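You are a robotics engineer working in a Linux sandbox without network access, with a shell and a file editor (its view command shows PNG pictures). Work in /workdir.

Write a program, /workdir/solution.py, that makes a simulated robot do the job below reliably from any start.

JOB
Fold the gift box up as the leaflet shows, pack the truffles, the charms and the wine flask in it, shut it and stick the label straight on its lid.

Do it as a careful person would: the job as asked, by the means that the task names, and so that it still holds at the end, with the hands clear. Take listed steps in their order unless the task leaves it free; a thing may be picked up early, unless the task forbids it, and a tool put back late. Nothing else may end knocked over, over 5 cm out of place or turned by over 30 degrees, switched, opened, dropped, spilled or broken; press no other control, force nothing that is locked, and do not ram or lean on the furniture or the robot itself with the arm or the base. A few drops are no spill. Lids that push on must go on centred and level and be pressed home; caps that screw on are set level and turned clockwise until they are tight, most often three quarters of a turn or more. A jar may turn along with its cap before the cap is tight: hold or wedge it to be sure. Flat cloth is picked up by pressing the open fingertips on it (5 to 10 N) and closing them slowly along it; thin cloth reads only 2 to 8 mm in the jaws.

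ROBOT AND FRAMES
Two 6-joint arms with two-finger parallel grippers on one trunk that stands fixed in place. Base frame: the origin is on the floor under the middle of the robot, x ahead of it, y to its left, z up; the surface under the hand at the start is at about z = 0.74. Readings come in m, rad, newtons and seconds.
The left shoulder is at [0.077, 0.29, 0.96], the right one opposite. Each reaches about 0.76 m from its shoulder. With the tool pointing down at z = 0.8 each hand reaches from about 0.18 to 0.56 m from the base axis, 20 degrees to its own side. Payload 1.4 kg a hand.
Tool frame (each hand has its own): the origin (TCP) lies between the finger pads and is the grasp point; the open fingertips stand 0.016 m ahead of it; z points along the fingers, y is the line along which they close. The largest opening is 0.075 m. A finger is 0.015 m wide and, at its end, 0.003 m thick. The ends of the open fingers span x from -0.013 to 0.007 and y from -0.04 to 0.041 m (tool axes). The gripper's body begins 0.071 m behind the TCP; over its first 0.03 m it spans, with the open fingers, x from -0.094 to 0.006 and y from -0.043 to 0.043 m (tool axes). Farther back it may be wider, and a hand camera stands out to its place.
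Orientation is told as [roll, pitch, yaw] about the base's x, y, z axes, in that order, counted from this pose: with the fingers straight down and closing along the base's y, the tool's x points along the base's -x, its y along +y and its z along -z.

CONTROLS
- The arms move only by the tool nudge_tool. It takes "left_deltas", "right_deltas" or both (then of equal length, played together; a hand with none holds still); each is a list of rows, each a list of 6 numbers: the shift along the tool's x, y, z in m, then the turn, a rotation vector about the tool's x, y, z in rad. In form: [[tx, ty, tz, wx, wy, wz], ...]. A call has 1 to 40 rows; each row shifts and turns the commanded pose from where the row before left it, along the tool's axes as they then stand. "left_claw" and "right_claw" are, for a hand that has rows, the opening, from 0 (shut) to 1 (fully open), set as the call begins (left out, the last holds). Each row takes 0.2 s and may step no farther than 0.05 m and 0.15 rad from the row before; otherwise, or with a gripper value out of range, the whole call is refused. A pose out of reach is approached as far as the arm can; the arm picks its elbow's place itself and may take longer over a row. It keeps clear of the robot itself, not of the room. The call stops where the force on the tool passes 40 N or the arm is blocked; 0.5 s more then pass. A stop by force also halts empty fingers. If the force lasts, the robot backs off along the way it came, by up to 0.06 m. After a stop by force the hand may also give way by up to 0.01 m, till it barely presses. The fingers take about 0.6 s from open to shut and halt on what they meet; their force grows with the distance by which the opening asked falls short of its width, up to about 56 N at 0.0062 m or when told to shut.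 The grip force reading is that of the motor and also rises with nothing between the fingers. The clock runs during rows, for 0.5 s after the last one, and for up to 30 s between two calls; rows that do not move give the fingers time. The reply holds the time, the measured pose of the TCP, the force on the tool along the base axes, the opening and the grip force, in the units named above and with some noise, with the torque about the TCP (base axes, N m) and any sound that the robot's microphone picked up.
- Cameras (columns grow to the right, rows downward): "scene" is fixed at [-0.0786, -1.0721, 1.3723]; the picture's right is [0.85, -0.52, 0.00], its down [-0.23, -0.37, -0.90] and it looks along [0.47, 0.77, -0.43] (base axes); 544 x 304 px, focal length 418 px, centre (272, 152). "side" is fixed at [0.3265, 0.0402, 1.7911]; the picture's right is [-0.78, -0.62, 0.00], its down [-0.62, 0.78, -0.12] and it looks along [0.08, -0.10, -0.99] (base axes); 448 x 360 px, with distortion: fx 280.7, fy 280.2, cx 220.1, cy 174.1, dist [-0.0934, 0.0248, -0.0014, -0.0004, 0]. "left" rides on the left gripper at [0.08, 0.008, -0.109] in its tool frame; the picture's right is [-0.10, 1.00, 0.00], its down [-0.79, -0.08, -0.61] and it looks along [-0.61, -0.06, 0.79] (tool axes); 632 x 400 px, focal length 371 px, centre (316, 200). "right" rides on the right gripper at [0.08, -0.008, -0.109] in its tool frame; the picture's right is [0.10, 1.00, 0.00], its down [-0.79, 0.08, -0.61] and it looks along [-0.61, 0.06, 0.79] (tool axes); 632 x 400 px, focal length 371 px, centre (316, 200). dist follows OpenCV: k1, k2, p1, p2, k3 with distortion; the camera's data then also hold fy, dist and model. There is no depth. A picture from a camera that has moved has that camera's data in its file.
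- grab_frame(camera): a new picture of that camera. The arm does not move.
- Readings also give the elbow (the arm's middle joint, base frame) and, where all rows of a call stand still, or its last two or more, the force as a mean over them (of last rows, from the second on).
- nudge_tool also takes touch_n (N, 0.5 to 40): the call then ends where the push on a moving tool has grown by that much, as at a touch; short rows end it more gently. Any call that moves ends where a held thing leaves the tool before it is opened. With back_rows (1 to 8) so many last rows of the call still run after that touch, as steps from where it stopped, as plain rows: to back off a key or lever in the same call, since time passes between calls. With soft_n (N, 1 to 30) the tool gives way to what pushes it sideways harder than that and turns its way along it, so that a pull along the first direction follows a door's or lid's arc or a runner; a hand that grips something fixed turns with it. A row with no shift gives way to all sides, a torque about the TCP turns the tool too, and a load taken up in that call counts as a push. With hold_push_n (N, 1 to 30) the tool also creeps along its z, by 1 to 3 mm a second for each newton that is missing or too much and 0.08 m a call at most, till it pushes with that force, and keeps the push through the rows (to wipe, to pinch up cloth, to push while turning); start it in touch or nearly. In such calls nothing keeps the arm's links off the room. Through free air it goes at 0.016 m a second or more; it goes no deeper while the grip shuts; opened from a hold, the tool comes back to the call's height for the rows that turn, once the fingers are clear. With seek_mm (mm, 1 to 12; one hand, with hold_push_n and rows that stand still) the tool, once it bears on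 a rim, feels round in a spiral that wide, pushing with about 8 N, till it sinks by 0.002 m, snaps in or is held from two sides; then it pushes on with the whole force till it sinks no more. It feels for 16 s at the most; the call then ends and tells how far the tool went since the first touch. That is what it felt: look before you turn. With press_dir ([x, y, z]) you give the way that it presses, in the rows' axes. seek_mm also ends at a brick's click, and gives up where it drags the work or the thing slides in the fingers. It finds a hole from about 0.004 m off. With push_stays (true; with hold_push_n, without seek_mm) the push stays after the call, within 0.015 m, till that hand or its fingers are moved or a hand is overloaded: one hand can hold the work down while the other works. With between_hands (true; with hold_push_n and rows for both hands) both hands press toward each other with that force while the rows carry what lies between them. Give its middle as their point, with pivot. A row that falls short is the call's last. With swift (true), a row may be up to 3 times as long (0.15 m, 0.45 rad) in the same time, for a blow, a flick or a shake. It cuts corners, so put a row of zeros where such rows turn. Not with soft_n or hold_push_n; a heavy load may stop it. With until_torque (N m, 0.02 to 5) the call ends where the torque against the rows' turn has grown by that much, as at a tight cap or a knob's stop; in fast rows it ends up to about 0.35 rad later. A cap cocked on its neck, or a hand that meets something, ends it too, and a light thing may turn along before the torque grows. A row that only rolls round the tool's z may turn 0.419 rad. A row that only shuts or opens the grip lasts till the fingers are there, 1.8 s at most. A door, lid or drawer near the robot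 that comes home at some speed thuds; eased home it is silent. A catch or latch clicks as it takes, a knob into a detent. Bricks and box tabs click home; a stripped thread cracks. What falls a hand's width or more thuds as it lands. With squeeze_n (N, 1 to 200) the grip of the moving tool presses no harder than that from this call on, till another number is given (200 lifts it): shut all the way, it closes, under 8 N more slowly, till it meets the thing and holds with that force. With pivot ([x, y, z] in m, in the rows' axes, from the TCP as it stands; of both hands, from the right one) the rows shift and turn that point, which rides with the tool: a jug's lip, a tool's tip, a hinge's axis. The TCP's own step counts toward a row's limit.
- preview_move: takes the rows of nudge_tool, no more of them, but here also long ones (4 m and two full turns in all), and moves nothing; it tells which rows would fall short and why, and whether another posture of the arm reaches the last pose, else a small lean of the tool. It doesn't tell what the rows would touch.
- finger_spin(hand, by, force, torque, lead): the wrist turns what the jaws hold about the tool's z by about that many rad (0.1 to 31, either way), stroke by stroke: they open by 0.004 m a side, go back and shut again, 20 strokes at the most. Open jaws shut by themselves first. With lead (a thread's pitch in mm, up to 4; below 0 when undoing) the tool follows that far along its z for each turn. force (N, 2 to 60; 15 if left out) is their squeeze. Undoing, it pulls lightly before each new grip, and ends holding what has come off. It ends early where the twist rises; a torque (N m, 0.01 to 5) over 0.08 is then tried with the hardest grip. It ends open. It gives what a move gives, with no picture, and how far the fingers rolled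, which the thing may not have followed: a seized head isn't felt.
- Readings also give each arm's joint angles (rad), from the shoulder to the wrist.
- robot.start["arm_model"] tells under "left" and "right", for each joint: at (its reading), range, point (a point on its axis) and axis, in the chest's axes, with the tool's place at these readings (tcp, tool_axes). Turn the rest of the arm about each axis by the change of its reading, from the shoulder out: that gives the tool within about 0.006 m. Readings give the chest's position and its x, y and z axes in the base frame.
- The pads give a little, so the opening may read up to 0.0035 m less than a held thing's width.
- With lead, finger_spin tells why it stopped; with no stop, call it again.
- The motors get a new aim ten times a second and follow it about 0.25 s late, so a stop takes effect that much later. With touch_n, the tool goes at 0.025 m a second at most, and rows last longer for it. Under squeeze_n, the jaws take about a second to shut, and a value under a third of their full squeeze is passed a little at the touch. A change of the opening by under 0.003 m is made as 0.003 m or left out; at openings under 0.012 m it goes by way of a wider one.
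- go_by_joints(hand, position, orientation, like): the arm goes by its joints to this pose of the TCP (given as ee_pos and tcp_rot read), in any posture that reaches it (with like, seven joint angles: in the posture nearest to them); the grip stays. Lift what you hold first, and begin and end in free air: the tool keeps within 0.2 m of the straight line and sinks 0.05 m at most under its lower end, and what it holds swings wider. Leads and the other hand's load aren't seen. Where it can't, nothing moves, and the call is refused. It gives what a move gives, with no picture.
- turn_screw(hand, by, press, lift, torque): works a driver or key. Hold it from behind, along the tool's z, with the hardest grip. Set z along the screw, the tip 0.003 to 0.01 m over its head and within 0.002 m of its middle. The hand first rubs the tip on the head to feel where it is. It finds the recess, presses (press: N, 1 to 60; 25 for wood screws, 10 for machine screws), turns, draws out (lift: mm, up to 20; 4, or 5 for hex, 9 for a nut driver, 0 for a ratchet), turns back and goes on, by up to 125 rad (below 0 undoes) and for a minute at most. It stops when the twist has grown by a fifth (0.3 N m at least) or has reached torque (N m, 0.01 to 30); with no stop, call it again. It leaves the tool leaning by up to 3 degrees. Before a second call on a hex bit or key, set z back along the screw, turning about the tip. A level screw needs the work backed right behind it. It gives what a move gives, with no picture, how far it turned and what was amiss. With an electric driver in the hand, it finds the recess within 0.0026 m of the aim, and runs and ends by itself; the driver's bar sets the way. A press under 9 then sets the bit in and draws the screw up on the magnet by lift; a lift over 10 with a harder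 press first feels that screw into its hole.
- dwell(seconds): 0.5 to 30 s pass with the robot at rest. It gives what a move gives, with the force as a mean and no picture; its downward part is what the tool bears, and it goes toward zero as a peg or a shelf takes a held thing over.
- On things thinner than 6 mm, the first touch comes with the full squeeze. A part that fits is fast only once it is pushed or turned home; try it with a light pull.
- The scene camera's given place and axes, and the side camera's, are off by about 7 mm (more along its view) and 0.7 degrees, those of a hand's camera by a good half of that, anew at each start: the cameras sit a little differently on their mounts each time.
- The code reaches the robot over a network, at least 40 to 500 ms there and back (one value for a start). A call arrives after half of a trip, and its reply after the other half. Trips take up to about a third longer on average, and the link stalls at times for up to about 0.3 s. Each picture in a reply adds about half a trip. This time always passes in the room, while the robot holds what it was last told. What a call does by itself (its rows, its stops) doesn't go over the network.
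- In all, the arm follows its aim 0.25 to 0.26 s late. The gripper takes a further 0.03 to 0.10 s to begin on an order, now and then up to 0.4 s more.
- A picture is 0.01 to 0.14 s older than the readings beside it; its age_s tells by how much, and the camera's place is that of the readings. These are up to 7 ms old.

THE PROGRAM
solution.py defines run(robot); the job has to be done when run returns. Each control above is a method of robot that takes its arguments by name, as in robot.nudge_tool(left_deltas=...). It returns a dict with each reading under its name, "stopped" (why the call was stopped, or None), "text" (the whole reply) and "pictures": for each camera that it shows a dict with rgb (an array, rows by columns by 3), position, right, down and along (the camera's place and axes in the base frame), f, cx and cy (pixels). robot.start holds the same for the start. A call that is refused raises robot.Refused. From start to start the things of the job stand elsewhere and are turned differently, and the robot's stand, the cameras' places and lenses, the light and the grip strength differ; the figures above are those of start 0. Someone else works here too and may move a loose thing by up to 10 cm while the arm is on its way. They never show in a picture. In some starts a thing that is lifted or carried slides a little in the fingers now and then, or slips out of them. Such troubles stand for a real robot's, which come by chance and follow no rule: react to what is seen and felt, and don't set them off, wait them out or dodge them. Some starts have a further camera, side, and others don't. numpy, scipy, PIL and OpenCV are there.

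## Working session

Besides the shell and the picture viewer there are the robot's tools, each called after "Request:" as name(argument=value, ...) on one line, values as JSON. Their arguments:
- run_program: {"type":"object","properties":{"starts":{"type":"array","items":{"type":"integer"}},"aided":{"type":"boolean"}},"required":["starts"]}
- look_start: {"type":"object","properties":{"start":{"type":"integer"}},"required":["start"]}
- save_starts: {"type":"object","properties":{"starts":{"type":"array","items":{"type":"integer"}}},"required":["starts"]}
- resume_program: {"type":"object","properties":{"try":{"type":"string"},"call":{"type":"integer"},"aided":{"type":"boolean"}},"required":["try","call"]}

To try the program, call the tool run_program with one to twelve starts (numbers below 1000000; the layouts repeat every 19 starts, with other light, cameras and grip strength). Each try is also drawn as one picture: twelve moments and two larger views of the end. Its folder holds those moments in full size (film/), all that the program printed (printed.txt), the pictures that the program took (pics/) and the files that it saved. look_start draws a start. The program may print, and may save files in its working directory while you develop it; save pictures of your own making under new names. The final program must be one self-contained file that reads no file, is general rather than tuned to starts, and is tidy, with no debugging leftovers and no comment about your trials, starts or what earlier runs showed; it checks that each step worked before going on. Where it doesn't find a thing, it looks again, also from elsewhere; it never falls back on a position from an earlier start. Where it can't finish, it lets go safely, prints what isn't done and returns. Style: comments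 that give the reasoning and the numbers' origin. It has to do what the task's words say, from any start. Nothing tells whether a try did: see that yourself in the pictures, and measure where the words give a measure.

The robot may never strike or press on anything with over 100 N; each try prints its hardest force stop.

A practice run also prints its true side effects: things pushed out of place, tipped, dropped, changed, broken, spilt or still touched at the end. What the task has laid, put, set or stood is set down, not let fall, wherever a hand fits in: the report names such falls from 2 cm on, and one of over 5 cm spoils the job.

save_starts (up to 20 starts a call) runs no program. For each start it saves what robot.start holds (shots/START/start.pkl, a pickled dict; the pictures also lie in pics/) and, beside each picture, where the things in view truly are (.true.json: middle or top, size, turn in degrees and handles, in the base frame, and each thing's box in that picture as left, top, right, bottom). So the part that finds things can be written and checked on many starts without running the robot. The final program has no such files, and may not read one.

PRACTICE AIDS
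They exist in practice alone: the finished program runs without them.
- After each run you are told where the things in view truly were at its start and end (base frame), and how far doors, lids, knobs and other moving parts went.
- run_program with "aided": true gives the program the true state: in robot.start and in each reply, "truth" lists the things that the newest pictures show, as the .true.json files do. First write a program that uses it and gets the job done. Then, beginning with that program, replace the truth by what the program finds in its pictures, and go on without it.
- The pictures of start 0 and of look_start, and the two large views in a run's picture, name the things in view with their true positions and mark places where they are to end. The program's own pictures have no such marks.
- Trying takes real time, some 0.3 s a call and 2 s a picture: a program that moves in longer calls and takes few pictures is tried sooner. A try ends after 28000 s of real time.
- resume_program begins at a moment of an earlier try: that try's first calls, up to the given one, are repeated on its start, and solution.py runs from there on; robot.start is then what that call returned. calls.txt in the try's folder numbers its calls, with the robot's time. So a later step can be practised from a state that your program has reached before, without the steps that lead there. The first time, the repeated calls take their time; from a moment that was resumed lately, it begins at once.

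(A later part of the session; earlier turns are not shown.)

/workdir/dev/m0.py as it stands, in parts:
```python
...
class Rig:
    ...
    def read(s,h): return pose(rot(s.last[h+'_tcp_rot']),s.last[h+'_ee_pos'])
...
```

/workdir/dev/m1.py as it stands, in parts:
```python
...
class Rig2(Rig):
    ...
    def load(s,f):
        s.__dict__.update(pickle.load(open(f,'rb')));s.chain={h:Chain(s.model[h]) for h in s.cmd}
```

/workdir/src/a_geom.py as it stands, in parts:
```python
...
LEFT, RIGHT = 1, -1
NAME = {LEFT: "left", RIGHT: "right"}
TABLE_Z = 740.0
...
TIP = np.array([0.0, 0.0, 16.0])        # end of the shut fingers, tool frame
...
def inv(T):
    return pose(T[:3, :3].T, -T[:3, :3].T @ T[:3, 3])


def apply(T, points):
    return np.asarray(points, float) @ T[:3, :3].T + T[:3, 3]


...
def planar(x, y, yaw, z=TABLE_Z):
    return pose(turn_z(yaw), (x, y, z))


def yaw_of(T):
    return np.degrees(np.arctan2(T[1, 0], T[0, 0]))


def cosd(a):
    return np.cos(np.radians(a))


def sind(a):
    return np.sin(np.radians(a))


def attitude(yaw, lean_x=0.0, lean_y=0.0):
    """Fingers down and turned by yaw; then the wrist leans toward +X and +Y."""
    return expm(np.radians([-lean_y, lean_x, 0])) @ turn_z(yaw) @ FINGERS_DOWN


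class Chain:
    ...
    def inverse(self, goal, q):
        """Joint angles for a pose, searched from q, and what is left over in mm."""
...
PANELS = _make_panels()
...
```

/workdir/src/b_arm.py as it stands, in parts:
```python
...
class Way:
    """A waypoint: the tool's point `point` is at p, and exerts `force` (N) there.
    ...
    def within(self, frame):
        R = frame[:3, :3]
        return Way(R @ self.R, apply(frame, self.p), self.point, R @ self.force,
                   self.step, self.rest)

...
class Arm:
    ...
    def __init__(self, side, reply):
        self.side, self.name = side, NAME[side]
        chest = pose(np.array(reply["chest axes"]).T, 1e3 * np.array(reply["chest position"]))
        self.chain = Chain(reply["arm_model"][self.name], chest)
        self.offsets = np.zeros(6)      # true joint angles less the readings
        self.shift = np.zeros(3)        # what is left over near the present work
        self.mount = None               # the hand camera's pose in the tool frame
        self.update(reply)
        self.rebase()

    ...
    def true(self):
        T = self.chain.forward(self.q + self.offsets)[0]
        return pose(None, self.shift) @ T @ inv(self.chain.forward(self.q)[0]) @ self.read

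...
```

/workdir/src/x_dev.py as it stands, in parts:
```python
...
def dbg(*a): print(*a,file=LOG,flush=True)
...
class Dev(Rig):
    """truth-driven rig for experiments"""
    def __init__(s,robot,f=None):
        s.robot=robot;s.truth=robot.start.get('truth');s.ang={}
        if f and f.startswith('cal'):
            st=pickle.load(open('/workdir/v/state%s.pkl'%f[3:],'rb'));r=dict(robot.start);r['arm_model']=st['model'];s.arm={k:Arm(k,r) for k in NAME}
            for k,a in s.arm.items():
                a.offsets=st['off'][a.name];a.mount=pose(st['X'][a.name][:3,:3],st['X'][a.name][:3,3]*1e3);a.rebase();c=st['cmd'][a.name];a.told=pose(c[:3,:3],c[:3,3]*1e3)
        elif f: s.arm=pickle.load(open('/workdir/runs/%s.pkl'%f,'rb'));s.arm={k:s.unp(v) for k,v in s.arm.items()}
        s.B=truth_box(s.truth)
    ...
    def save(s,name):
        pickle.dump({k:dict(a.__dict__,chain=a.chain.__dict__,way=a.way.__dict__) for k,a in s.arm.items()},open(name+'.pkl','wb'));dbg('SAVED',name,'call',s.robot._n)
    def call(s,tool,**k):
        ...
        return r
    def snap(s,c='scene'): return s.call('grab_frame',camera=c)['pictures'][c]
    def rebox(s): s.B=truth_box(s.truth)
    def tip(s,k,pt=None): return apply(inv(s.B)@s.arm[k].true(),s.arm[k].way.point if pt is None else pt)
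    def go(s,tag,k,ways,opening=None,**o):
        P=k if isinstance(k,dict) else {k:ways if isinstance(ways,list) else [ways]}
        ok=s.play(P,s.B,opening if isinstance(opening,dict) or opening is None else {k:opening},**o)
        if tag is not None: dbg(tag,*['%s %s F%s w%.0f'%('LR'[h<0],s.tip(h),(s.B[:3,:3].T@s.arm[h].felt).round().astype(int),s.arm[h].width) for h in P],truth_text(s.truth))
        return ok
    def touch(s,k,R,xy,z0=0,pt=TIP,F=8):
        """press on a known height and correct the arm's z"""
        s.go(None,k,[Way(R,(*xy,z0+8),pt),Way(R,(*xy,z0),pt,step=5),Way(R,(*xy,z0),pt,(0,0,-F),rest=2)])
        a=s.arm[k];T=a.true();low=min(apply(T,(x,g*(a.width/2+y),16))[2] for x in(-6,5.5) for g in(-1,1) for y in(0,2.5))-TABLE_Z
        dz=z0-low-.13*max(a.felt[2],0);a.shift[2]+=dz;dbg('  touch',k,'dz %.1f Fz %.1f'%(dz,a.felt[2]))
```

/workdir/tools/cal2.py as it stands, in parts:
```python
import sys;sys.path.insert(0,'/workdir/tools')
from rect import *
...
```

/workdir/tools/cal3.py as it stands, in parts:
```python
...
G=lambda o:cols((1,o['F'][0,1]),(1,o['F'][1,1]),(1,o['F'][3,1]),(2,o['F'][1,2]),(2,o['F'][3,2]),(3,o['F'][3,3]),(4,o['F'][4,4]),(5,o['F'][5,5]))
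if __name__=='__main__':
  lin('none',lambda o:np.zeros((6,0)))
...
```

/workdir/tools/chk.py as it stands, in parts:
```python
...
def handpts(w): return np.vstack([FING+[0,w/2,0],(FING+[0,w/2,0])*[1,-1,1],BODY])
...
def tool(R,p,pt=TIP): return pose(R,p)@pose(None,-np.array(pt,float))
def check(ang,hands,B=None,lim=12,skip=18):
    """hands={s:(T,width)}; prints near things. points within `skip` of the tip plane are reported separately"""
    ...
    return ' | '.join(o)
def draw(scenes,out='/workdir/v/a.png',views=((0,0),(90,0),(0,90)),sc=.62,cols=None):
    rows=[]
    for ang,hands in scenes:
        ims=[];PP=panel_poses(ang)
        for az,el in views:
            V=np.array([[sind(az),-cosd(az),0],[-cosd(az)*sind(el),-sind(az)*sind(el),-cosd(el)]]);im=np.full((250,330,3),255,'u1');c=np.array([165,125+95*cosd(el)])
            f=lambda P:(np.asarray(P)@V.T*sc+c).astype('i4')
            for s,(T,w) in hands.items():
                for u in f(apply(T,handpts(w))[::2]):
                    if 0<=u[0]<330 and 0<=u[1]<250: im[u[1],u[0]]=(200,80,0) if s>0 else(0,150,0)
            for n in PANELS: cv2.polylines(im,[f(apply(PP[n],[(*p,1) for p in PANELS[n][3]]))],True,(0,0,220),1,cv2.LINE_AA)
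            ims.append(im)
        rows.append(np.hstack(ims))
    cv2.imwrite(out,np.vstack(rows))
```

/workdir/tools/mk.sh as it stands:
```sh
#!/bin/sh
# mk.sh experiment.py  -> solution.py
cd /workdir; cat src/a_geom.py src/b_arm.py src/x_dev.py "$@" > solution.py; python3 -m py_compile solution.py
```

Request:
resume_program(try="012_start7", call=19, aided=true)

```text
start 7: the program ran to its end; ended at 119 s after 56 calls; force stops 0; side effects: none; picture: runs/024_start7/film.png
truly, at the start (base frame, m): gift box middle [0.383, 0.024, 0.741], turned -70.0 degrees; truffles middle [0.388, 0.352, 0.753], turned 74.0 degrees; gift box inside top [0.387, 0.026, 0.743], turned -70.0 degrees; charms middle [0.47, 0.328, 0.753], turned 74.0 degrees; wine flask middle [0.307, 0.376, 0.755], turned 164.0 degrees; label middle [0.395, -0.358, 0.815], turned -105.0 degrees; gift box left inner wall middle [0.313, 0.218, 0.741], turned to 0.0 degrees (shut 90.0, open 0.0); gift box left wall top middle [0.326, 0.182, 0.741], turned to 0.0 degrees (shut 90.0, open 0.0); gift box left outer wall middle [0.339, 0.146, 0.741], turned to -0.0 degrees (shut 90.0, open 0.0); gift box front wall middle [0.297, -0.007, 0.741], turned to 0.0 degrees (shut 90.0, open 0.0); gift box right front ear middle [0.338, -0.115, 0.741], turned to -0.0 degrees (shut 90.0, open 0.0); gift box left back ear middle [0.429, 0.164, 0.741], turned to 0.0 degrees (shut 90.0, open 0.0); gift box left front ear middle [0.259, 0.101, 0.741], turned to -0.0 degrees (shut 90.0, open 0.0); gift tray middle [0.388, 0.352, 0.746], turned 74.0 degrees; gift box right outer wall middle [0.428, -0.097, 0.741], turned to -0.0 degrees (shut 90.0, open 0.0); gift box left lid wing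 middle [0.517, 0.189, 0.741], turned to 0.0 degrees (shut 90.0, open 0.0)
truly, at the end (base frame, m): gift box middle [0.388, 0.014, 0.741], turned -68.0 degrees; truffles middle [0.388, 0.352, 0.753], turned 74.0 degrees; gift box inside top [0.392, 0.016, 0.743], turned -68.0 degrees; charms middle [0.47, 0.328, 0.753], turned 74.0 degrees; wine flask middle [0.307, 0.376, 0.755], turned 164.0 degrees; label middle [0.395, -0.358, 0.815], turned -105.0 degrees; gift box back wall middle [0.474, 0.048, 0.741], turned to 0.0 degrees (shut 90.0, open 0.0); gift box right outer wall middle [0.436, -0.106, 0.742], turned to 0.0 degrees (shut 90.0, open 0.0); gift box front wall middle [0.303, -0.019, 0.742], turned to 0.2 degrees (shut 90.0, open 0.0); gift box right back ear middle [0.515, -0.059, 0.742], turned to 0.2 degrees (shut 90.0, open 0.0); gift box right front ear middle [0.346, -0.126, 0.742], turned to 0.0 degrees (shut 90.0, open 0.0); gift box right wall top middle [0.45, -0.142, 0.742], turned to -0.0 degrees (shut 90.0, open 0.0); gift box left outer wall middle [0.341, 0.134, 0.742], turned to 0.0 degrees (shut 90.0, open 0.0); gift box left back ear middle [0.43, 0.155, 0.742], turned to 0.3 degrees (shut 90.0, open 0.0); gift box right inner wall middle [0.464, -0.177, 0.742], turned to 0.0 degrees (shut 90.0, open 0.0); gift box left front ear middle [0.262, 0.088, 0.742], turned to 0.0 degrees (shut 90.0, open 0.0)
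truly, parts that move: gift box left inner wall turns from 90 (shut) to 0 (open) degrees: 0 at the start, 0 to 0 on the way, 0 at the end; gift box left wall top turns from 90 (shut) to 0 (open) degrees: 0 at the start, 0 to 0 on the way, -0 at the end; gift box left outer wall turns from 90 (shut) to 0 (open) degrees: -0 at the start, -0 to 0.3 on the way, 0 at the end; gift box front wall turns from 90 (shut) to 0 (open) degrees: 0 at the start, 0 to 0.2 on the way, 0.2 at the end; gift box right front ear turns from 90 (shut) to 0 (open) degrees: -0 at the start, -0 to -0 on the way, 0 at the end; gift box left back ear turns from 90 (shut) to 0 (open) degrees: 0 at the start, 0 to 0.3 on the way, 0.3 at the end; gift box left front ear turns from 90 (shut) to 0 (open) degrees: -0 at the start, -0 to -0 on the way, 0 at the end; gift box right outer wall turns from 90 (shut) to 0 (open) degrees: -0 at the start, -0 to 0.3 on the way, 0 at the end
```

```bash
cd /workdir; cat $(ls -d runs/*|tail -1)/dbg.txt
```

```text
  touch -1 dz 0.5 Fz 7.2
== 60 0 0 6 hand [  1.7 -27.9  -0.4] box [  1.6 -21.9] F [1.8 5.0 9.8]
  touch -1 dz 0.5 Fz 7.4
== 60 0 0 2 hand [-0.6 40.1  0.7] box [-0.7  8.9] F [-2.0 -2.1  1.5]
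  touch -1 dz -0.2 Fz 7.3
== 60 0 0 15 hand [  0.5 -11.4  -0.6] box [ 0.8 -3.5] F [-2.3  9.1 19.8]
  touch -1 dz 0.3 Fz 6.4
== 60 0 5 6 hand [-1.3 35.4  0.9] box [ 0.3 19.3] F [-2.5 -4.1  4.7]
  touch -1 dz -0.1 Fz 8.2
== 60 0 -5 6 hand [  1.2 -29.5  -0.6] box [  0.6 -15.2] F [-3.6  1.8  7.7]
  touch -1 dz -0.6 Fz 10.6
== 60 0 15 6 hand [-1.9 36.9  1.2] box [-0.3 20.6] F [-2.7 -4.6  4.8]
  touch -1 dz 0.9 Fz 8.5
== 60 0 -25 6 hand [ -0.1 -37.1  -0.1] box [  0.9 -16.5] F [1.9 2.9 4.3]
  touch -1 dz -0.5 Fz 8.6
== 0 0 0 6 hand [-1.8 33.8  1.0] box [-0.5 17.5] F [-0.6 -3.7  6.5]
  touch -1 dz 1.5 Fz 19.1
== 0 20 0 6 hand [  2.0 -18.6   1.0] box [ -0.8 -10.4] F [-2.5  6.5 17.3]
  touch -1 dz -2.1 Fz 12.5
== 0 0 25 6 hand [-5.5 31.4  0.8] box [-3.3 18.6] F [ 2.5 -0.4  6.7]
  touch -1 dz 1.0 Fz 9.3
== 0 0 -25 6 hand [  1.0 -35.8  -0.2] box [ -0.7 -15.8] F [0.9 3.6 5.1]
```

```bash
cd /workdir
cat > tools/layouts.py <<'E'
import sys,json,glob;sys.path.insert(0,'/workdir/tools')
from chk import *
def things(s):
    T={}
    for f in glob.glob(f'/workdir/shots/{s}/pics/*.true.json'):
        for t in json.load(open(f))['things']: T[t['name']]=t
    return T
def rectp(c,yaw,a,b): return apply(planar(c[0],c[1],yaw),[(-a/2,-b/2,0),(a/2,-b/2,0),(a/2,b/2,0),(-a/2,b/2,0)])
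if __name__=='__main__':
  ims=[]
  for s in range(19):
    T=things(s);d=pickle.load(open(f'/workdir/shots/{s}/start.pkl','rb'));p=d['pictures']['scene'];sc=.3
    X,Y=np.meshgrid(np.arange(800,80,-1/sc),np.arange(520,-560,-1/sc),indexing='ij');C=(np.stack([X,Y,X*0+740],-1)-1e3*np.array(p['position']))@np.array([p['right'],p['down'],p['along']]).T
    im=cv2.remap(p['rgb'][...,::-1].copy(),(C[...,0]/C[...,2]*p['f']+p['cx']-.5).astype('f4'),(C[...,1]/C[...,2]*p['f']+p['cy']-.5).astype('f4'),cv2.INTER_LINEAR)
    f=lambda P:np.c_[(520-P[:,1])*sc,(800-P[:,0])*sc].astype('i4')
    b=T['gift box'];B=planar(b['centre'][0]*1e3,b['centre'][1]*1e3,b['yaw']+90)
    t=T.get('gift tray',T['truffles']);cv2.polylines(im,[f(rectp(np.array(t['centre'])*1e3,T['truffles']['yaw'],150,270))],True,(255,255,0),1)
    l=T['label'];c=np.array(l['centre'][:2])*1e3+43*np.array([cosd(l['yaw']+90),sind(l['yaw']+90)]);cv2.polylines(im,[f(rectp(c,l['yaw'],120,118))],True,(0,255,0),1)
    for n in PANELS: cv2.polylines(im,[f(apply(planar(320,-40,0),[(*q,0) for q in PANELS[n][3]]))],True,(0,255,255),1)
    cv2.putText(im,'%d y%.0f'%(s,b['yaw']+90),(3,14),0,.5,(255,255,255),2);ims.append(im)
  ims.append(ims[0]*0);cv2.imwrite('/workdir/v/a.png',np.vstack([np.hstack(ims[i:i+4]) for i in range(0,20,4)]))
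E
python3 tools/layouts.py
```

```text
(no output)
```

View /workdir/v/a.png

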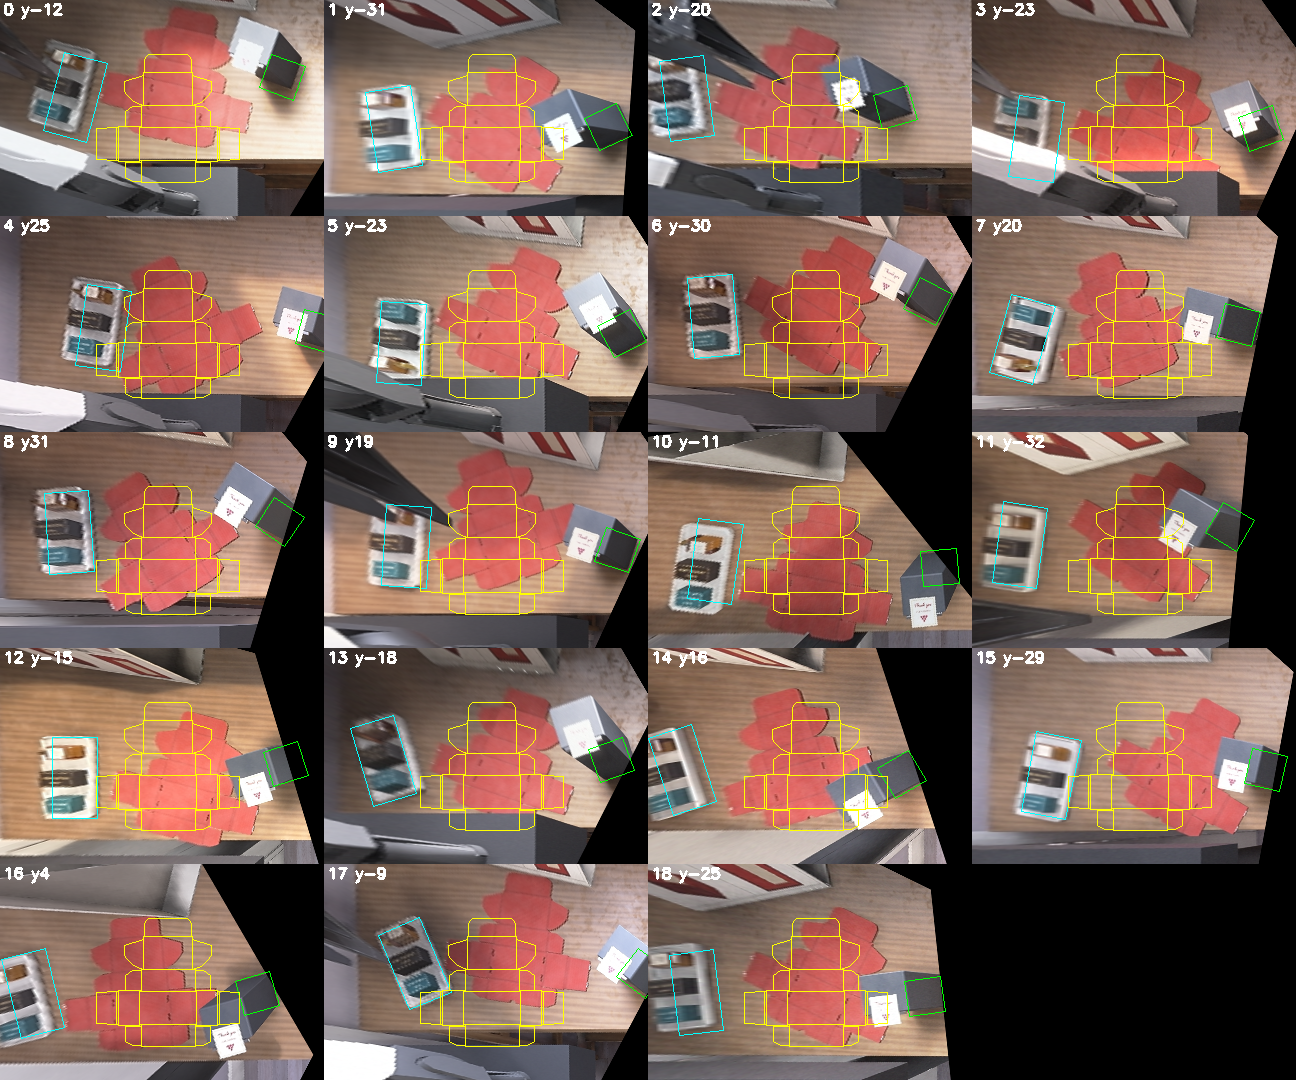

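```bash
cd /workdir; python3 - <<'E'
s=open('src/x_dev.py').read()
i=s.index('    def touch(')
s=s[:i]+'''    def touch(s,k,R,xy,z0=0,pt=TIP,F=10):
        """press on a known height and correct the arm's z; k may be a dict side->(R,xy,pt)"""
        D=k if isinstance(k,dict) else {k:(R,xy,pt)}
        for i in range(3):
            s.go(None,{k:[Way(R,(*xy,z0+4),pt,step=12),Way(R,(*xy,z0),pt,(0,0,-F),step=4,rest=2)] for k,(R,xy,pt) in D.items()},None);ok=True
            for k in D:
                a=s.arm[k];T=a.true();low=min(apply(T,(x,g*(a.width/2+y),16))[2] for x in(-6,5.5) for g in(-1,1) for y in(0,2.5))-TABLE_Z
                dz=z0-low-.13*max(a.felt[2],0)
                if a.felt[2]<4: dz+=1;ok=False
                a.shift[2]+=dz;dbg('  touch',k,'dz %.1f Fz %.1f'%(dz,a.felt[2]))
            if ok: break
'''
open('src/x_dev.py','w').write(s)
E
cat > dev/f3.py <<'E'
def cage(g,goal):
    c=(5.5,0,16);R={s:attitude(0,-25,8*s) for s in NAME}
    g.go('',{s:[Way(R[s],(138,s*138,90),c),Way(R[s],(138,s*138,20),c)] for s in NAME},None,opening={s:0 for s in NAME})
    g.touch({s:(R[s],(138,s*138),c) for s in NAME},0,0)
    g.go('in',{s:[Way(R[s],(129,s*105,.4),c,(0,-2*s,-4),step=15),Way(R[s],(128,s*94,.4),c,(0,-3*s,-4),step=8,rest=1)] for s in NAME},None)
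    d=inv(g.B)@goal;n=6;P={s:[] for s in NAME}
    for i in range(1,n+1):
        M=planar(*(d[:2,3]*i/n),yaw_of(d)*i/n,0)
        for s in NAME: P[s].append(Way(R[s],(128,s*94,.4),c,(0,-2*s,-4),step=15).within(M))
    g.go('mv',P,None);g.rebox()
    g.go('up',{s:[Way(R[s],(129,s*100,3),c),Way(R[s],(129,s*150,90),c)] for s in NAME},None);g.rebox()
def run(robot):
    g=Dev(robot,'cal7');H=attitude(90,0,-25);hp=(0,-20,2)
    cage(g,planar(325,10,0))
    g.go('',{RIGHT:[Way(H,(0,-20,100)),Way(H,(0,-20,20))]},None,opening={RIGHT:60})
    g.touch(RIGHT,H,(0,-20),1.5)
    g.go('hold',RIGHT,Way(H,hp,force=(0,0,-22)));g.rebox();g.snap('side')
    pad=(0,37.5,16);R=attitude(0,0,15);X=196
    g.go('',LEFT,[Way(R,(X,156,80),pad),Way(R,(X,156,20),pad)],opening=75)
    g.touch(LEFT,R,(X,154),0,pad);g.save('s1')
    g.go('in',LEFT,[Way(R,(X,144,.7),pad,(0,0,-4),step=6),Way(R,(X,144,.7),pad,(0,-6,-4),rest=1)])
    r=X-56.5
    for ths in((4,8,14,20),(30,40,50),(60,70)):
        g.go('up',LEFT,[Way(attitude(0,-min(40,th*.6),15),(56.5+r*cosd(th),141,r*sind(th)+6),pad,(0,-5,0)) for th in ths])
    g.snap()
E
tools/mk.sh dev/f3.py
```

```text
(no output)
```

Request:
resume_program(try="012_start7", call=19, aided=true)

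```text
start 7: the program ran to its end; ended at 59 s after 16 calls; force stops 0; side effects: gift box is still touched; picture: runs/025_start7/film.png
truly, at the start (base frame, m): gift box middle [0.383, 0.024, 0.741], turned -70.0 degrees; truffles middle [0.388, 0.352, 0.753], turned 74.0 degrees; gift box inside top [0.387, 0.026, 0.743], turned -70.0 degrees; charms middle [0.47, 0.328, 0.753], turned 74.0 degrees; wine flask middle [0.307, 0.376, 0.755], turned 164.0 degrees; label middle [0.395, -0.358, 0.815], turned -105.0 degrees; gift box left inner wall middle [0.313, 0.218, 0.741], turned to 0.0 degrees (shut 90.0, open 0.0); gift box left wall top middle [0.326, 0.182, 0.741], turned to 0.0 degrees (shut 90.0, open 0.0); gift box left outer wall middle [0.339, 0.146, 0.741], turned to -0.0 degrees (shut 90.0, open 0.0); gift box front wall middle [0.297, -0.007, 0.741], turned to 0.0 degrees (shut 90.0, open 0.0); gift box right front ear middle [0.338, -0.115, 0.741], turned to -0.0 degrees (shut 90.0, open 0.0); gift box left back ear middle [0.429, 0.164, 0.741], turned to 0.0 degrees (shut 90.0, open 0.0); gift box left front ear middle [0.259, 0.101, 0.741], turned to -0.0 degrees (shut 90.0, open 0.0); gift tray middle [0.388, 0.352, 0.746], turned 74.0 degrees; gift box right outer wall middle [0.428, -0.097, 0.741], turned to -0.0 degrees (shut 90.0, open 0.0); gift box left lid wing middle [0.517, 0.189, 0.741], turned to 0.0 degrees (shut 90.0, open 0.0)
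truly, at the end (base frame, m): gift box middle [0.334, 0.016, 0.741], turned -89.0 degrees; truffles middle [0.388, 0.352, 0.753], turned 74.0 degrees; gift box inside top [0.338, 0.016, 0.743], turned -89.0 degrees; charms middle [0.47, 0.328, 0.753], turned 74.0 degrees; wine flask middle [0.307, 0.376, 0.755], turned 164.0 degrees; label middle [0.395, -0.358, 0.815], turned -105.0 degrees; gift box back wall middle [0.426, 0.017, 0.741], turned to 0.0 degrees (shut 90.0, open 0.0); gift box front wall middle [0.242, 0.015, 0.742], turned to 0.1 degrees (shut 90.0, open 0.0); gift box right outer wall middle [0.336, -0.113, 0.742], turned to 0.0 degrees (shut 90.0, open 0.0); gift box right back ear middle [0.426, -0.098, 0.742], turned to 0.0 degrees (shut 90.0, open 0.0); gift box right front ear middle [0.245, -0.1, 0.742], turned to 0.0 degrees (shut 90.0, open 0.0); gift box right wall top middle [0.336, -0.152, 0.742], turned to 0.0 degrees (shut 90.0, open 0.0); gift box left outer wall middle [0.332, 0.145, 0.742], turned to 0.0 degrees (shut 90.0, open 0.0); gift box left back ear middle [0.423, 0.132, 0.742], turned to 0.1 degrees (shut 90.0, open 0.0); gift box left front ear middle [0.242, 0.13, 0.742], turned to 0.1 degrees (shut 90.0, open 0.0); gift box right inner wall middle [0.337, -0.19, 0.742], turned to 0.0 degrees (shut 90.0, open 0.0)
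truly, parts that move: gift box left inner wall turns from 90 (shut) to 0 (open) degrees: 0 at the start, 0 to 0 on the way, 0 at the end; gift box left wall top turns from 90 (shut) to 0 (open) degrees: 0 at the start, 0 to 0 on the way, 0 at the end; gift box left outer wall turns from 90 (shut) to 0 (open) degrees: -0 at the start, -0 to -0 on the way, 0 at the end; gift box front wall turns from 90 (shut) to 0 (open) degrees: 0 at the start, 0 to 0.1 on the way, 0.1 at the end; gift box right front ear turns from 90 (shut) to 0 (open) degrees: -0 at the start, -0 to -0 on the way, 0 at the end; gift box left back ear turns from 90 (shut) to 0 (open) degrees: 0 at the start, 0 to 0.1 on the way, 0.1 at the end; gift box left front ear turns from 90 (shut) to 0 (open) degrees: -0 at the start, -0 to 0.1 on the way, 0.1 at the end; gift box right outer wall turns from 90 (shut) to 0 (open) degrees: -0 at the start, -0 to -0 on the way, 0 at the end
```

```bash
cd /workdir; cat $(ls -d runs/*|tail -1)/dbg.txt
```

```text
 L [137.2 137.3  22.4] F[-1  1  2] w0 R [ 139.1 -139.0   22.3] F[0 0 1] w0 box(383 24 741 y20 t0)
  touch 1 dz 4.3 Fz 11.2
  touch -1 dz 5.1 Fz 11.1
in L [125.5 130.8  -0.7] F[-2 13 16] w0 R [ 127.3 -103.6    0.5] F[ 1 -6  7] w0 box(383 24 741 y20 t0)
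mv L [95.9 53.8  1.0] F[0 4 5] w0 R [  35.9 -119.5    2.1] F[ 4 -2  2] w0 box(334 16 742 y1 t0)
up L [128.8 151.2  89.1] F[ 2  0 -2] w0 R [ 129.4 -150.0   90.0] F[ 4  1 -1] w0 box(334 16 742 y1 t0)
 R [  0.7 -20.4  21.0] F[0 1 2] w60 box(334 16 742 y1 t0)
  touch -1 dz -4.0 Fz 27.4
hold R [ -4.9 -27.5  -2.6] F[-3 -1 26] w60 box(334 16 741 y1 t0)
 L [195.5 156.6  20.7] F[-4  1  1] w75 box(334 16 741 y1 t0)
  touch 1 dz 1.7 Fz 12.1
SAVED s1 call 12
in L [196.9 139.3   0.9] F[-3  8  4] w75 box(334 16 741 y1 t0)
up L [187.2 122.5  56.4] F[ 6 -1 -1] w75 box(334 16 741 y1 t0) lw=3
up L [146.5 118.3 116.5] F[ 4 -2 -1] w75 box(334 16 741 y1 t0) lw=3
up L [104.5 118.7 141.2] F[ 4 -1  0] w75 box(334 16 741 y1 t0)
```

```bash
cd /workdir
cat > dev/f4.py <<'E'
def run(robot):
    g=Dev(robot,'025_start7/s1');pad=(0,37.5,16);X=196;r=X-56.5
    for lean,N in((4,8),(4,12),(0,8),(10,8)):
        R=attitude(0,0,lean);g.rebox()
        g.go(None,LEFT,[Way(R,(X,151,25),pad),Way(R,(X,151,12),pad)]);g.snap('left')
        g.touch(LEFT,R,(X,151),0,pad,7)
        g.go('sl',LEFT,[Way(R,(X,151,0),pad,(0,0,-2)),Way(R,(X,140,0),pad,(0,-1,-2),step=4,rest=1)])
        g.go('in',LEFT,[Way(R,(X,144,0),pad,(0,-N,-2),rest=1)])
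        for ths in((1.5,4),(7,10),(15,20),(25,30)):
            g.go('up',LEFT,[Way(R,(56.5+r*cosd(th),143,r*sind(th)+th*.3),pad,(0,-N,0)) for th in ths])
            if g.tip(LEFT)[1]<125: break
        else: break
        g.go(None,LEFT,Way(R,(X,151,60),pad))
    g.snap()
E
tools/mk.sh dev/f4.py
```

```text
(no output)
```

Request:
resume_program(try="025_start7", call=12, aided=true)

```text
start 7: the program ran to its end; ended at 74 s after 38 calls; force stops 0; side effects: none; picture: runs/026_start7/film.png
truly, at the start (base frame, m): gift box middle [0.383, 0.024, 0.741], turned -70.0 degrees; truffles middle [0.388, 0.352, 0.753], turned 74.0 degrees; gift box inside top [0.387, 0.026, 0.743], turned -70.0 degrees; charms middle [0.47, 0.328, 0.753], turned 74.0 degrees; wine flask middle [0.307, 0.376, 0.755], turned 164.0 degrees; label middle [0.395, -0.358, 0.815], turned -105.0 degrees; gift box left inner wall middle [0.313, 0.218, 0.741], turned to 0.0 degrees (shut 90.0, open 0.0); gift box left wall top middle [0.326, 0.182, 0.741], turned to 0.0 degrees (shut 90.0, open 0.0); gift box left outer wall middle [0.339, 0.146, 0.741], turned to -0.0 degrees (shut 90.0, open 0.0); gift box front wall middle [0.297, -0.007, 0.741], turned to 0.0 degrees (shut 90.0, open 0.0); gift box right front ear middle [0.338, -0.115, 0.741], turned to -0.0 degrees (shut 90.0, open 0.0); gift box left back ear middle [0.429, 0.164, 0.741], turned to 0.0 degrees (shut 90.0, open 0.0); gift box left front ear middle [0.259, 0.101, 0.741], turned to -0.0 degrees (shut 90.0, open 0.0); gift tray middle [0.388, 0.352, 0.746], turned 74.0 degrees; gift box right outer wall middle [0.428, -0.097, 0.741], turned to -0.0 degrees (shut 90.0, open 0.0); gift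 box left lid wing middle [0.517, 0.189, 0.741], turned to 0.0 degrees (shut 90.0, open 0.0)
truly, at the end (base frame, m): gift box middle [0.383, 0.024, 0.741], turned -70.0 degrees; truffles middle [0.388, 0.352, 0.753], turned 74.0 degrees; gift box inside top [0.387, 0.026, 0.743], turned -70.0 degrees; charms middle [0.47, 0.328, 0.753], turned 74.0 degrees; wine flask middle [0.307, 0.376, 0.755], turned 164.0 degrees; label middle [0.395, -0.358, 0.815], turned -105.0 degrees; gift box front wall middle [0.297, -0.007, 0.741], turned to 0.0 degrees (shut 90.0, open 0.0); gift box back wall middle [0.47, 0.056, 0.741], turned to -0.0 degrees (shut 90.0, open 0.0); gift box right front ear middle [0.338, -0.115, 0.741], turned to -0.0 degrees (shut 90.0, open 0.0); gift box right outer wall middle [0.428, -0.097, 0.741], turned to -0.0 degrees (shut 90.0, open 0.0); gift box left front ear middle [0.259, 0.101, 0.741], turned to -0.0 degrees (shut 90.0, open 0.0); gift box left outer wall middle [0.339, 0.146, 0.741], turned to -0.0 degrees (shut 90.0, open 0.0); gift box right back ear middle [0.508, -0.053, 0.741], turned to 0.0 degrees (shut 90.0, open 0.0); gift box right wall top middle [0.441, -0.133, 0.741], turned to 0.0 degrees (shut 90.0, open 0.0); gift box left back ear middle [0.429, 0.164, 0.741], turned to 0.0 degrees (shut 90.0, open 0.0); gift box left wall top middle [0.326, 0.182, 0.741], turned to 0.0 degrees (shut 90.0, open 0.0)
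truly, parts that move: gift box left inner wall turns from 90 (shut) to 0 (open) degrees: 0 at the start, 0 to 0 on the way, 0 at the end; gift box left wall top turns from 90 (shut) to 0 (open) degrees: 0 at the start, 0 to 0 on the way, 0 at the end; gift box left outer wall turns from 90 (shut) to 0 (open) degrees: -0 at the start, -0 to -0 on the way, -0 at the end; gift box front wall turns from 90 (shut) to 0 (open) degrees: 0 at the start, 0 to 0 on the way, 0 at the end; gift box right front ear turns from 90 (shut) to 0 (open) degrees: -0 at the start, -0 to -0 on the way, -0 at the end; gift box left back ear turns from 90 (shut) to 0 (open) degrees: 0 at the start, 0 to 0 on the way, 0 at the end; gift box left front ear turns from 90 (shut) to 0 (open) degrees: -0 at the start, -0 to -0 on the way, -0 at the end; gift box right outer wall turns from 90 (shut) to 0 (open) degrees: -0 at the start, -0 to -0 on the way, -0 at the end
```

```bash
cd /workdir; cat $(ls -d runs/*|tail -1)/dbg.txt; head -16 runs/025_start7/calls.txt | tail -5;  tail -5 runs/025_start7/calls.txt
```

```text
  touch 1 dz -198.7 Fz 0.1
   !! left hand out of reach, approached as far as the arm can: row 3 (row 3: joint 4 at its end (1 is at the shoulder); short by 0.009 m and 0.0 rad)
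  touch 1 dz -111.9 Fz -1.9
  touch 1 dz 32.1 Fz -2.1
sl L [239.6 112.6 -16.6] F[-2  1  0] w75 box(383 24 741 y20 t0)
in L [239.1  84.9 -11.9] F[ 4 -2  1] w75 box(383 24 741 y20 t0)
up L [240.3  82.9   1.1] F[ 3 -2  1] w75 box(383 24 741 y20 t0)
  touch 1 dz 26.1 Fz 1.4
  touch 1 dz 22.2 Fz -1.7
  touch 1 dz 20.7 Fz -0.3
sl L [240.9 111.9  -9.4] F[-3  2 -1] w75 box(383 24 741 y20 t0)
in L [242.8  63.4   0.9] F[-4  2 -1] w75 box(383 24 741 y20 t0)
up L [243.2  62.2  13.3] F[ 2 -1 -1] w75 box(383 24 741 y20 t0)
  touch 1 dz 20.9 Fz -1.0
  touch 1 dz 21.0 Fz 0.4
  touch 1 dz 19.7 Fz 0.4
sl L [234.6 113.8 -10.6] F[1 0 0] w75 box(383 24 741 y20 t0)
in L [237.6  82.4  -8.6] F[-2  1  0] w75 box(383 24 741 y20 t0)
up L [238.9  80.6   5.6] F[ 5 -4  0] w75 box(383 24 741 y20 t0)
  touch 1 dz 9.0 Fz -0.1
  touch 1 dz 7.4 Fz 0.2
  touch 1 dz 8.0 Fz -0.4
sl L [199.1 137.1  -0.2] F[-2  3 -1] w75 box(383 24 741 y20 t0)
in L [199.3 109.8   0.6] F[ 3 -2  0] w75 box(383 24 741 y20 t0)
up L [198.9 108.2  14.5] F[ 5 -2  1] w75 box(383 24 741 y20 t0)
12 19.1 s grab_frame
13 21.4 s nudge_tool
14 21.6 s grab_frame
15 23.8 s nudge_tool
16 24.0 s grab_frame
31 54.9 s nudge_tool
32 56.5 s nudge_tool
33 57.8 s nudge_tool
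34 58.9 s nudge_tool
35 59.0 s grab_frame
```

```bash
cd /workdir; python3 - <<'E'
s=open('src/x_dev.py').read()
s=s.replace("def __init__(s,robot,f=None):\n","def __init__(s,robot,f=None,base=19):\n        s.base=base\n").replace("'call',s.robot._n)","'call',s.base+s.robot._n)")
open('src/x_dev.py','w').write(s)
E
sed -i "s#'025_start7/s1')#'025_start7/s1',31)#" dev/f4.py; tools/mk.sh dev/f4.py
```

```text
(no output)
```

Request:
resume_program(try="025_start7", call=31, aided=true)

```text
start 7: the program ran to its end; ended at 90 s after 30 calls; force stops 1, the hardest at 40 N; side effects: gift box is still touched; picture: runs/027_start7/film.png
truly, at the start (base frame, m): gift box middle [0.383, 0.024, 0.741], turned -70.0 degrees; truffles middle [0.388, 0.352, 0.753], turned 74.0 degrees; gift box inside top [0.387, 0.026, 0.743], turned -70.0 degrees; charms middle [0.47, 0.328, 0.753], turned 74.0 degrees; wine flask middle [0.307, 0.376, 0.755], turned 164.0 degrees; label middle [0.395, -0.358, 0.815], turned -105.0 degrees; gift box left inner wall middle [0.313, 0.218, 0.741], turned to 0.0 degrees (shut 90.0, open 0.0); gift box left wall top middle [0.326, 0.182, 0.741], turned to 0.0 degrees (shut 90.0, open 0.0); gift box left outer wall middle [0.339, 0.146, 0.741], turned to -0.0 degrees (shut 90.0, open 0.0); gift box front wall middle [0.297, -0.007, 0.741], turned to 0.0 degrees (shut 90.0, open 0.0); gift box right front ear middle [0.338, -0.115, 0.741], turned to -0.0 degrees (shut 90.0, open 0.0); gift box left back ear middle [0.429, 0.164, 0.741], turned to 0.0 degrees (shut 90.0, open 0.0); gift box left front ear middle [0.259, 0.101, 0.741], turned to -0.0 degrees (shut 90.0, open 0.0); gift tray middle [0.388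, 0.352, 0.746], turned 74.0 degrees; gift box right outer wall middle [0.428, -0.097, 0.741], turned to -0.0 degrees (shut 90.0, open 0.0); gift box left lid wing middle [0.517, 0.189, 0.741], turned to 0.0 degrees (shut 90.0, open 0.0)
truly, at the end (base frame, m): gift box middle [0.338, 0.008, 0.741], turned -100.0 degrees; truffles middle [0.388, 0.352, 0.753], turned 74.0 degrees; gift box inside top [0.342, 0.008, 0.743], turned -100.0 degrees; charms middle [0.47, 0.328, 0.753], turned 74.0 degrees; wine flask middle [0.307, 0.376, 0.755], turned 164.0 degrees; label middle [0.395, -0.358, 0.815], turned -105.0 degrees; gift box left lid wing middle [0.536, 0.083, 0.744], turned to 5.1 degrees (shut 90.0, open 0.0); gift box back wall middle [0.428, -0.008, 0.741], turned to 0.0 degrees (shut 90.0, open 0.0); gift box front wall middle [0.247, 0.024, 0.742], turned to 0.2 degrees (shut 90.0, open 0.0); gift box left back ear middle [0.447, 0.106, 0.742], turned to 0.2 degrees (shut 90.0, open 0.0); gift box right outer wall middle [0.315, -0.119, 0.742], turned to 0.0 degrees (shut 90.0, open 0.0); gift box right back ear middle [0.407, -0.121, 0.742], turned to 0.2 degrees (shut 90.0, open 0.0); gift box right front ear middle [0.228, -0.089, 0.742], turned to 0.1 degrees (shut 90.0, open 0.0); gift box right wall top middle [0.308, -0.157, 0.742], turned to -0.1 degrees (shut 90.0, open 0.0); gift box lid middle [0.517, -0.024, 0.742], turned to 0.0 degrees (shut 90.0, open 0.0); gift box left outer wall middle [0.36, 0.135, 0.742], turned to 0.0 degrees (shut 90.0, open 0.0)
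truly, parts that move: gift box left inner wall turns from 90 (shut) to 0 (open) degrees: 0 at the start, 0 to 0 on the way, 0 at the end; gift box left wall top turns from 90 (shut) to 0 (open) degrees: 0 at the start, 0 to 0 on the way, 0 at the end; gift box left outer wall turns from 90 (shut) to 0 (open) degrees: -0 at the start, -0 to -0 on the way, 0 at the end; gift box front wall turns from 90 (shut) to 0 (open) degrees: 0 at the start, 0 to 0.2 on the way, 0.2 at the end; gift box right front ear turns from 90 (shut) to 0 (open) degrees: -0 at the start, -0 to 0.1 on the way, 0.1 at the end; gift box left back ear turns from 90 (shut) to 0 (open) degrees: 0 at the start, 0 to 0.2 on the way, 0.2 at the end; gift box left front ear turns from 90 (shut) to 0 (open) degrees: -0 at the start, -0 to -0 on the way, -0 at the end; gift box right outer wall turns from 90 (shut) to 0 (open) degrees: -0 at the start, -0 to 0.2 on the way, 0 at the end
```

```bash
cd /workdir; cat $(ls -d runs/*|tail -1)/dbg.txt
```

```text
   !! left hand out of reach, approached as far as the arm can: row 2 (row 2: the arm can't take that pose from this posture; short by 0.004 m and 0.017 rad)
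  touch 1 dz -3.4 Fz 11.9
sl L [194.6 132.3   0.9] F[0 0 3] w75 box(334 16 741 y1 t0)
in L [194.6 105.0   1.5] F[-1  2  1] w75 box(334 16 741 y1 t0)
up L [196.3 101.6  14.2] F[-2  1  0] w75 box(334 16 741 y1 t0) lw=3
  touch 1 dz 2.2 Fz 5.1
sl L [195.9 138.7   0.2] F[-1  3  2] w75 box(334 16 741 y1 t0) lw=3
   !! stopped in row 3 (right hand): the force on the tool passed its limit at 40 N (the readings are from after the stop); the commanded pose is now the measured one
in L [203.2  88.4   6.4] F[4 0 0] w75 box(336 12 741 y-3 t0) lw=4
up L [207.1 104.3   9.4] F[ 5  5 -2] w75 box(336 10 741 y-7 t0) lw=12
  touch 1 dz -0.0 Fz 11.2
sl L [159.3 150.2   1.7] F[-1  6  7] w75 box(336 10 741 y-7 t0) lw=5
in L [158.9 134.2  -0.2] F[-3  6  6] w75 box(336 10 741 y-7 t0) lw=3
up L [155.5 127.9   6.9] F[-6  5  1] w75 box(336 10 741 y-7 t0) lw=8
up L [156.4 119.5  21.6] F[-3  1  1] w75 box(337 10 741 y-8 t0) lw=4
  touch 1 dz 0.3 Fz 10.7
sl L [164.2 149.9   0.2] F[5 3 8] w75 box(337 10 741 y-8 t0) lw=4
in L [165.9 133.6   1.1] F[4 5 7] w75 box(337 9 741 y-9 t0) lw=4
up L [163.2 124.0   7.9] F[ 6  1 -1] w75 box(338 8 741 y-10 t0) lw=8
```

```bash
cd /workdir
cat > /tmp/a.py <<'E'
import sys;sys.path.insert(0,'tools')
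from chk import *
for B in (planar(383,24,20),planar(442,-60,-30),planar(463,-120,-9),planar(290,-120,-23)):
 for w,hx,hy,hl in((75,0,10,(0,-40)),(40,0,10,(0,-40)),(40,-10,20,(15,-35))):
  hold={-1:(tool(attitude(90,*hl),(hx,hy,2)),0)}
  print(B[0,3],w,hx,hy,hl,[check({'front':th},{1:(tool(attitude(-90,-4,10*0),(-56.5-71*cosd(th),40,71*sind(th)),(0,-w/2,16)),w),**hold},B) for th in(0,35)])
E
python3 /tmp/a.py
```

```text
383.0 75 0 10 (0, -40) ['L (floor:4) (front:1) | R floor:12@5,-7,-2 | hands:0', 'L (front:1) | R floor:12@5,-7,-2 | hands:0']
383.0 40 0 10 (0, -40) ['L (front:1) | R floor:12@5,-7,-2 | hands:13', 'L (front:1) | R floor:12@5,-7,-2 | hands:0']
383.0 40 -10 20 (15, -35) ['L (front:1) | R floor:11@5,-7,-2 | hands:22', 'L (front:1) | R floor:11@5,-7,-2 | hands:11']
442.0 75 0 10 (0, -40) ['L (floor:4) (front:1) | R floor:12@5,-7,-2 | hands:0', 'L (front:1) | R floor:12@5,-7,-2 | hands:0']
442.0 40 0 10 (0, -40) ['L (front:1) | R floor:12@5,-7,-2 | hands:13', 'L (front:1) | R floor:12@5,-7,-2 | hands:0']
442.0 40 -10 20 (15, -35) ['L (front:1) | R floor:11@5,-7,-2 | hands:22', 'L (front:1) | R floor:11@5,-7,-2 | hands:15']
463.0 75 0 10 (0, -40) ['L (floor:4) (front:1) | R floor:12@5,-7,-2 | hands:0', 'L (front:1) | R floor:12@5,-7,-2 | hands:0']
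463.0 40 0 10 (0, -40) ['L (front:1) | R floor:12@5,-7,-2 | hands:13', 'L (front:1) | R floor:12@5,-7,-2 | hands:0']
463.0 40 -10 20 (15, -35) ['L (front:1) | R floor:11@5,-7,-2 | hands:22', 'L (front:1) | R floor:11@5,-7,-2 | hands:15']
290.0 75 0 10 (0, -40) ['L shelf:14 (floor:4) (front:1) | R floor:12@5,-7,-2 | hands:0', 'L shelf:26 (front:1) | R floor:12@5,-7,-2 | hands:0']
290.0 40 0 10 (0, -40) ['L shelf:-1 (front:1) | R floor:12@5,-7,-2 | hands:13', 'L shelf:11 (front:1) | R floor:12@5,-7,-2 | hands:0']
290.0 40 -10 20 (15, -35) ['L shelf:-1 (front:1) | R floor:11@5,-7,-2 | hands:22', 'L shelf:11 (front:1) | R floor:11@5,-7,-2 | hands:15']
```

```bash
cd /workdir; cat > /tmp/a.py <<'E'
import sys;sys.path.insert(0,'tools')
from chk import *
import itertools
Bs=(planar(383,24,20),planar(442,-60,-30),planar(463,-120,-9),planar(290,-120,-23),planar(432,-30,19),planar(369,-40,31))
w=40;W=[apply(tool(attitude(-90,l,0),(-56.5-71*cosd(th),40,71*sind(th)),(0,-w/2,16)),handpts(w)) for th,l in((0,-4),(40,-15))];tree=cKDTree(np.vstack(W));H=handpts(0);o=[]
for yaw,lx,ly in itertools.product((0,20,40,60,75,90,110),(-10,0,10,20),(-20,-30,-40,-48)):
    T=tool(attitude(yaw,lx,ly),(15,20,2));P=apply(T,H);d=tree.query(P)[0].min();z=P[H[:,2]<-20,2].min()
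    e=[CH[-1].inverse(B@T,CH[-1].at)[1]<1 for B in Bs];o.append((sum(e),round(d),round(z),yaw,lx,ly,''.join('.x'[not k] for k in e)))
for n in(6,5,4): print(sorted([x for x in o if x[0]==n and x[2]>8],reverse=True)[:5])
E
python3 /tmp/a.py
```

```text
[(np.int64(6), 45, 24, 60, 10, -30, '......'), (np.int64(6), 45, 19, 60, 10, -40, '......'), (np.int64(6), 41, 30, 75, 10, -20, '......'), (np.int64(6), 41, 29, 60, 10, -20, '......'), (np.int64(6), 41, 26, 75, 10, -30, '......')]
[(np.int64(5), 54, 17, 75, 20, -40, '....x.'), (np.int64(5), 53, 23, 90, 20, -30, '....x.'), (np.int64(5), 53, 11, 90, 20, -40, '....x.'), (np.int64(5), 35, 10, 110, 20, -40, '.....x'), (np.int64(5), 34, 28, 110, 20, -20, '....x.')]
[(np.int64(4), 59, 21, 60, 20, -30, 'x...x.'), (np.int64(4), 59, 16, 60, 20, -40, 'x...x.'), (np.int64(4), 55, 26, 75, 20, -20, 'x...x.'), (np.int64(4), 55, 22, 75, 20, -30, 'x...x.'), (np.int64(4), 54, 27, 90, 20, -20, 'x...x.')]
```

```bash
cd /workdir; cat > dev/f5.py <<'E'
def run(robot):
    g=Dev(robot,'cal7');H=attitude(60,10,-30);hp=(15,20,2);w=40;pad=(0,-w/2,16);Y=40
    R=attitude(-90,-4,0)
    g.go('',{RIGHT:[Way(H,(15,0,150)),Way(H,(15,20,20))],LEFT:[Way(R,(-136,Y+60,150),pad),Way(R,(-136,Y,20),pad)]},None,opening={RIGHT:0,LEFT:w})
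    g.touch({RIGHT:(H,(15,20),(5.5,0,16)),LEFT:(R,(-136,Y),pad)},0,0);g.snap('left');g.save('s1')
    for lean,N in((4,10),(4,14),(0,14),(10,14),(4,18)):
        R=attitude(-90,-lean,0);g.rebox()
        g.go(None,{LEFT:[Way(R,(-135,Y,15),pad)],RIGHT:[Way(H,hp,force=(0,0,-28))]},None)
        g.touch(LEFT,R,(-135,Y),0,pad,7)
        g.go('sl',LEFT,[Way(R,(-135,Y,0),pad,(0,0,-4)),Way(R,(-125,Y,0),pad,(3,0,-4),step=4,rest=1)])
        g.go('in',{LEFT:[Way(R,(-127.5,Y,0),pad,(N,0,-3),rest=1)],RIGHT:[Way(H,hp,force=(-N/3,0,-28))]},None)
        for ths in((3,6),(9,12),(16,20),(27,35)):
            g.go('up',LEFT,[Way(attitude(-90,-lean-th/3,0),(-56.5-71*cosd(th),Y,71*sind(th)),pad,(N*min(1,1.8-th/25),0,min(th/4,2))) for th in ths])
            if g.ang['F']<ths[1]/3: break
        else: break
        g.go(None,LEFT,Way(R,(-135,Y,40),pad))
    g.snap()
E
tools/mk.sh dev/f5.py
```

```text
(no output)
```

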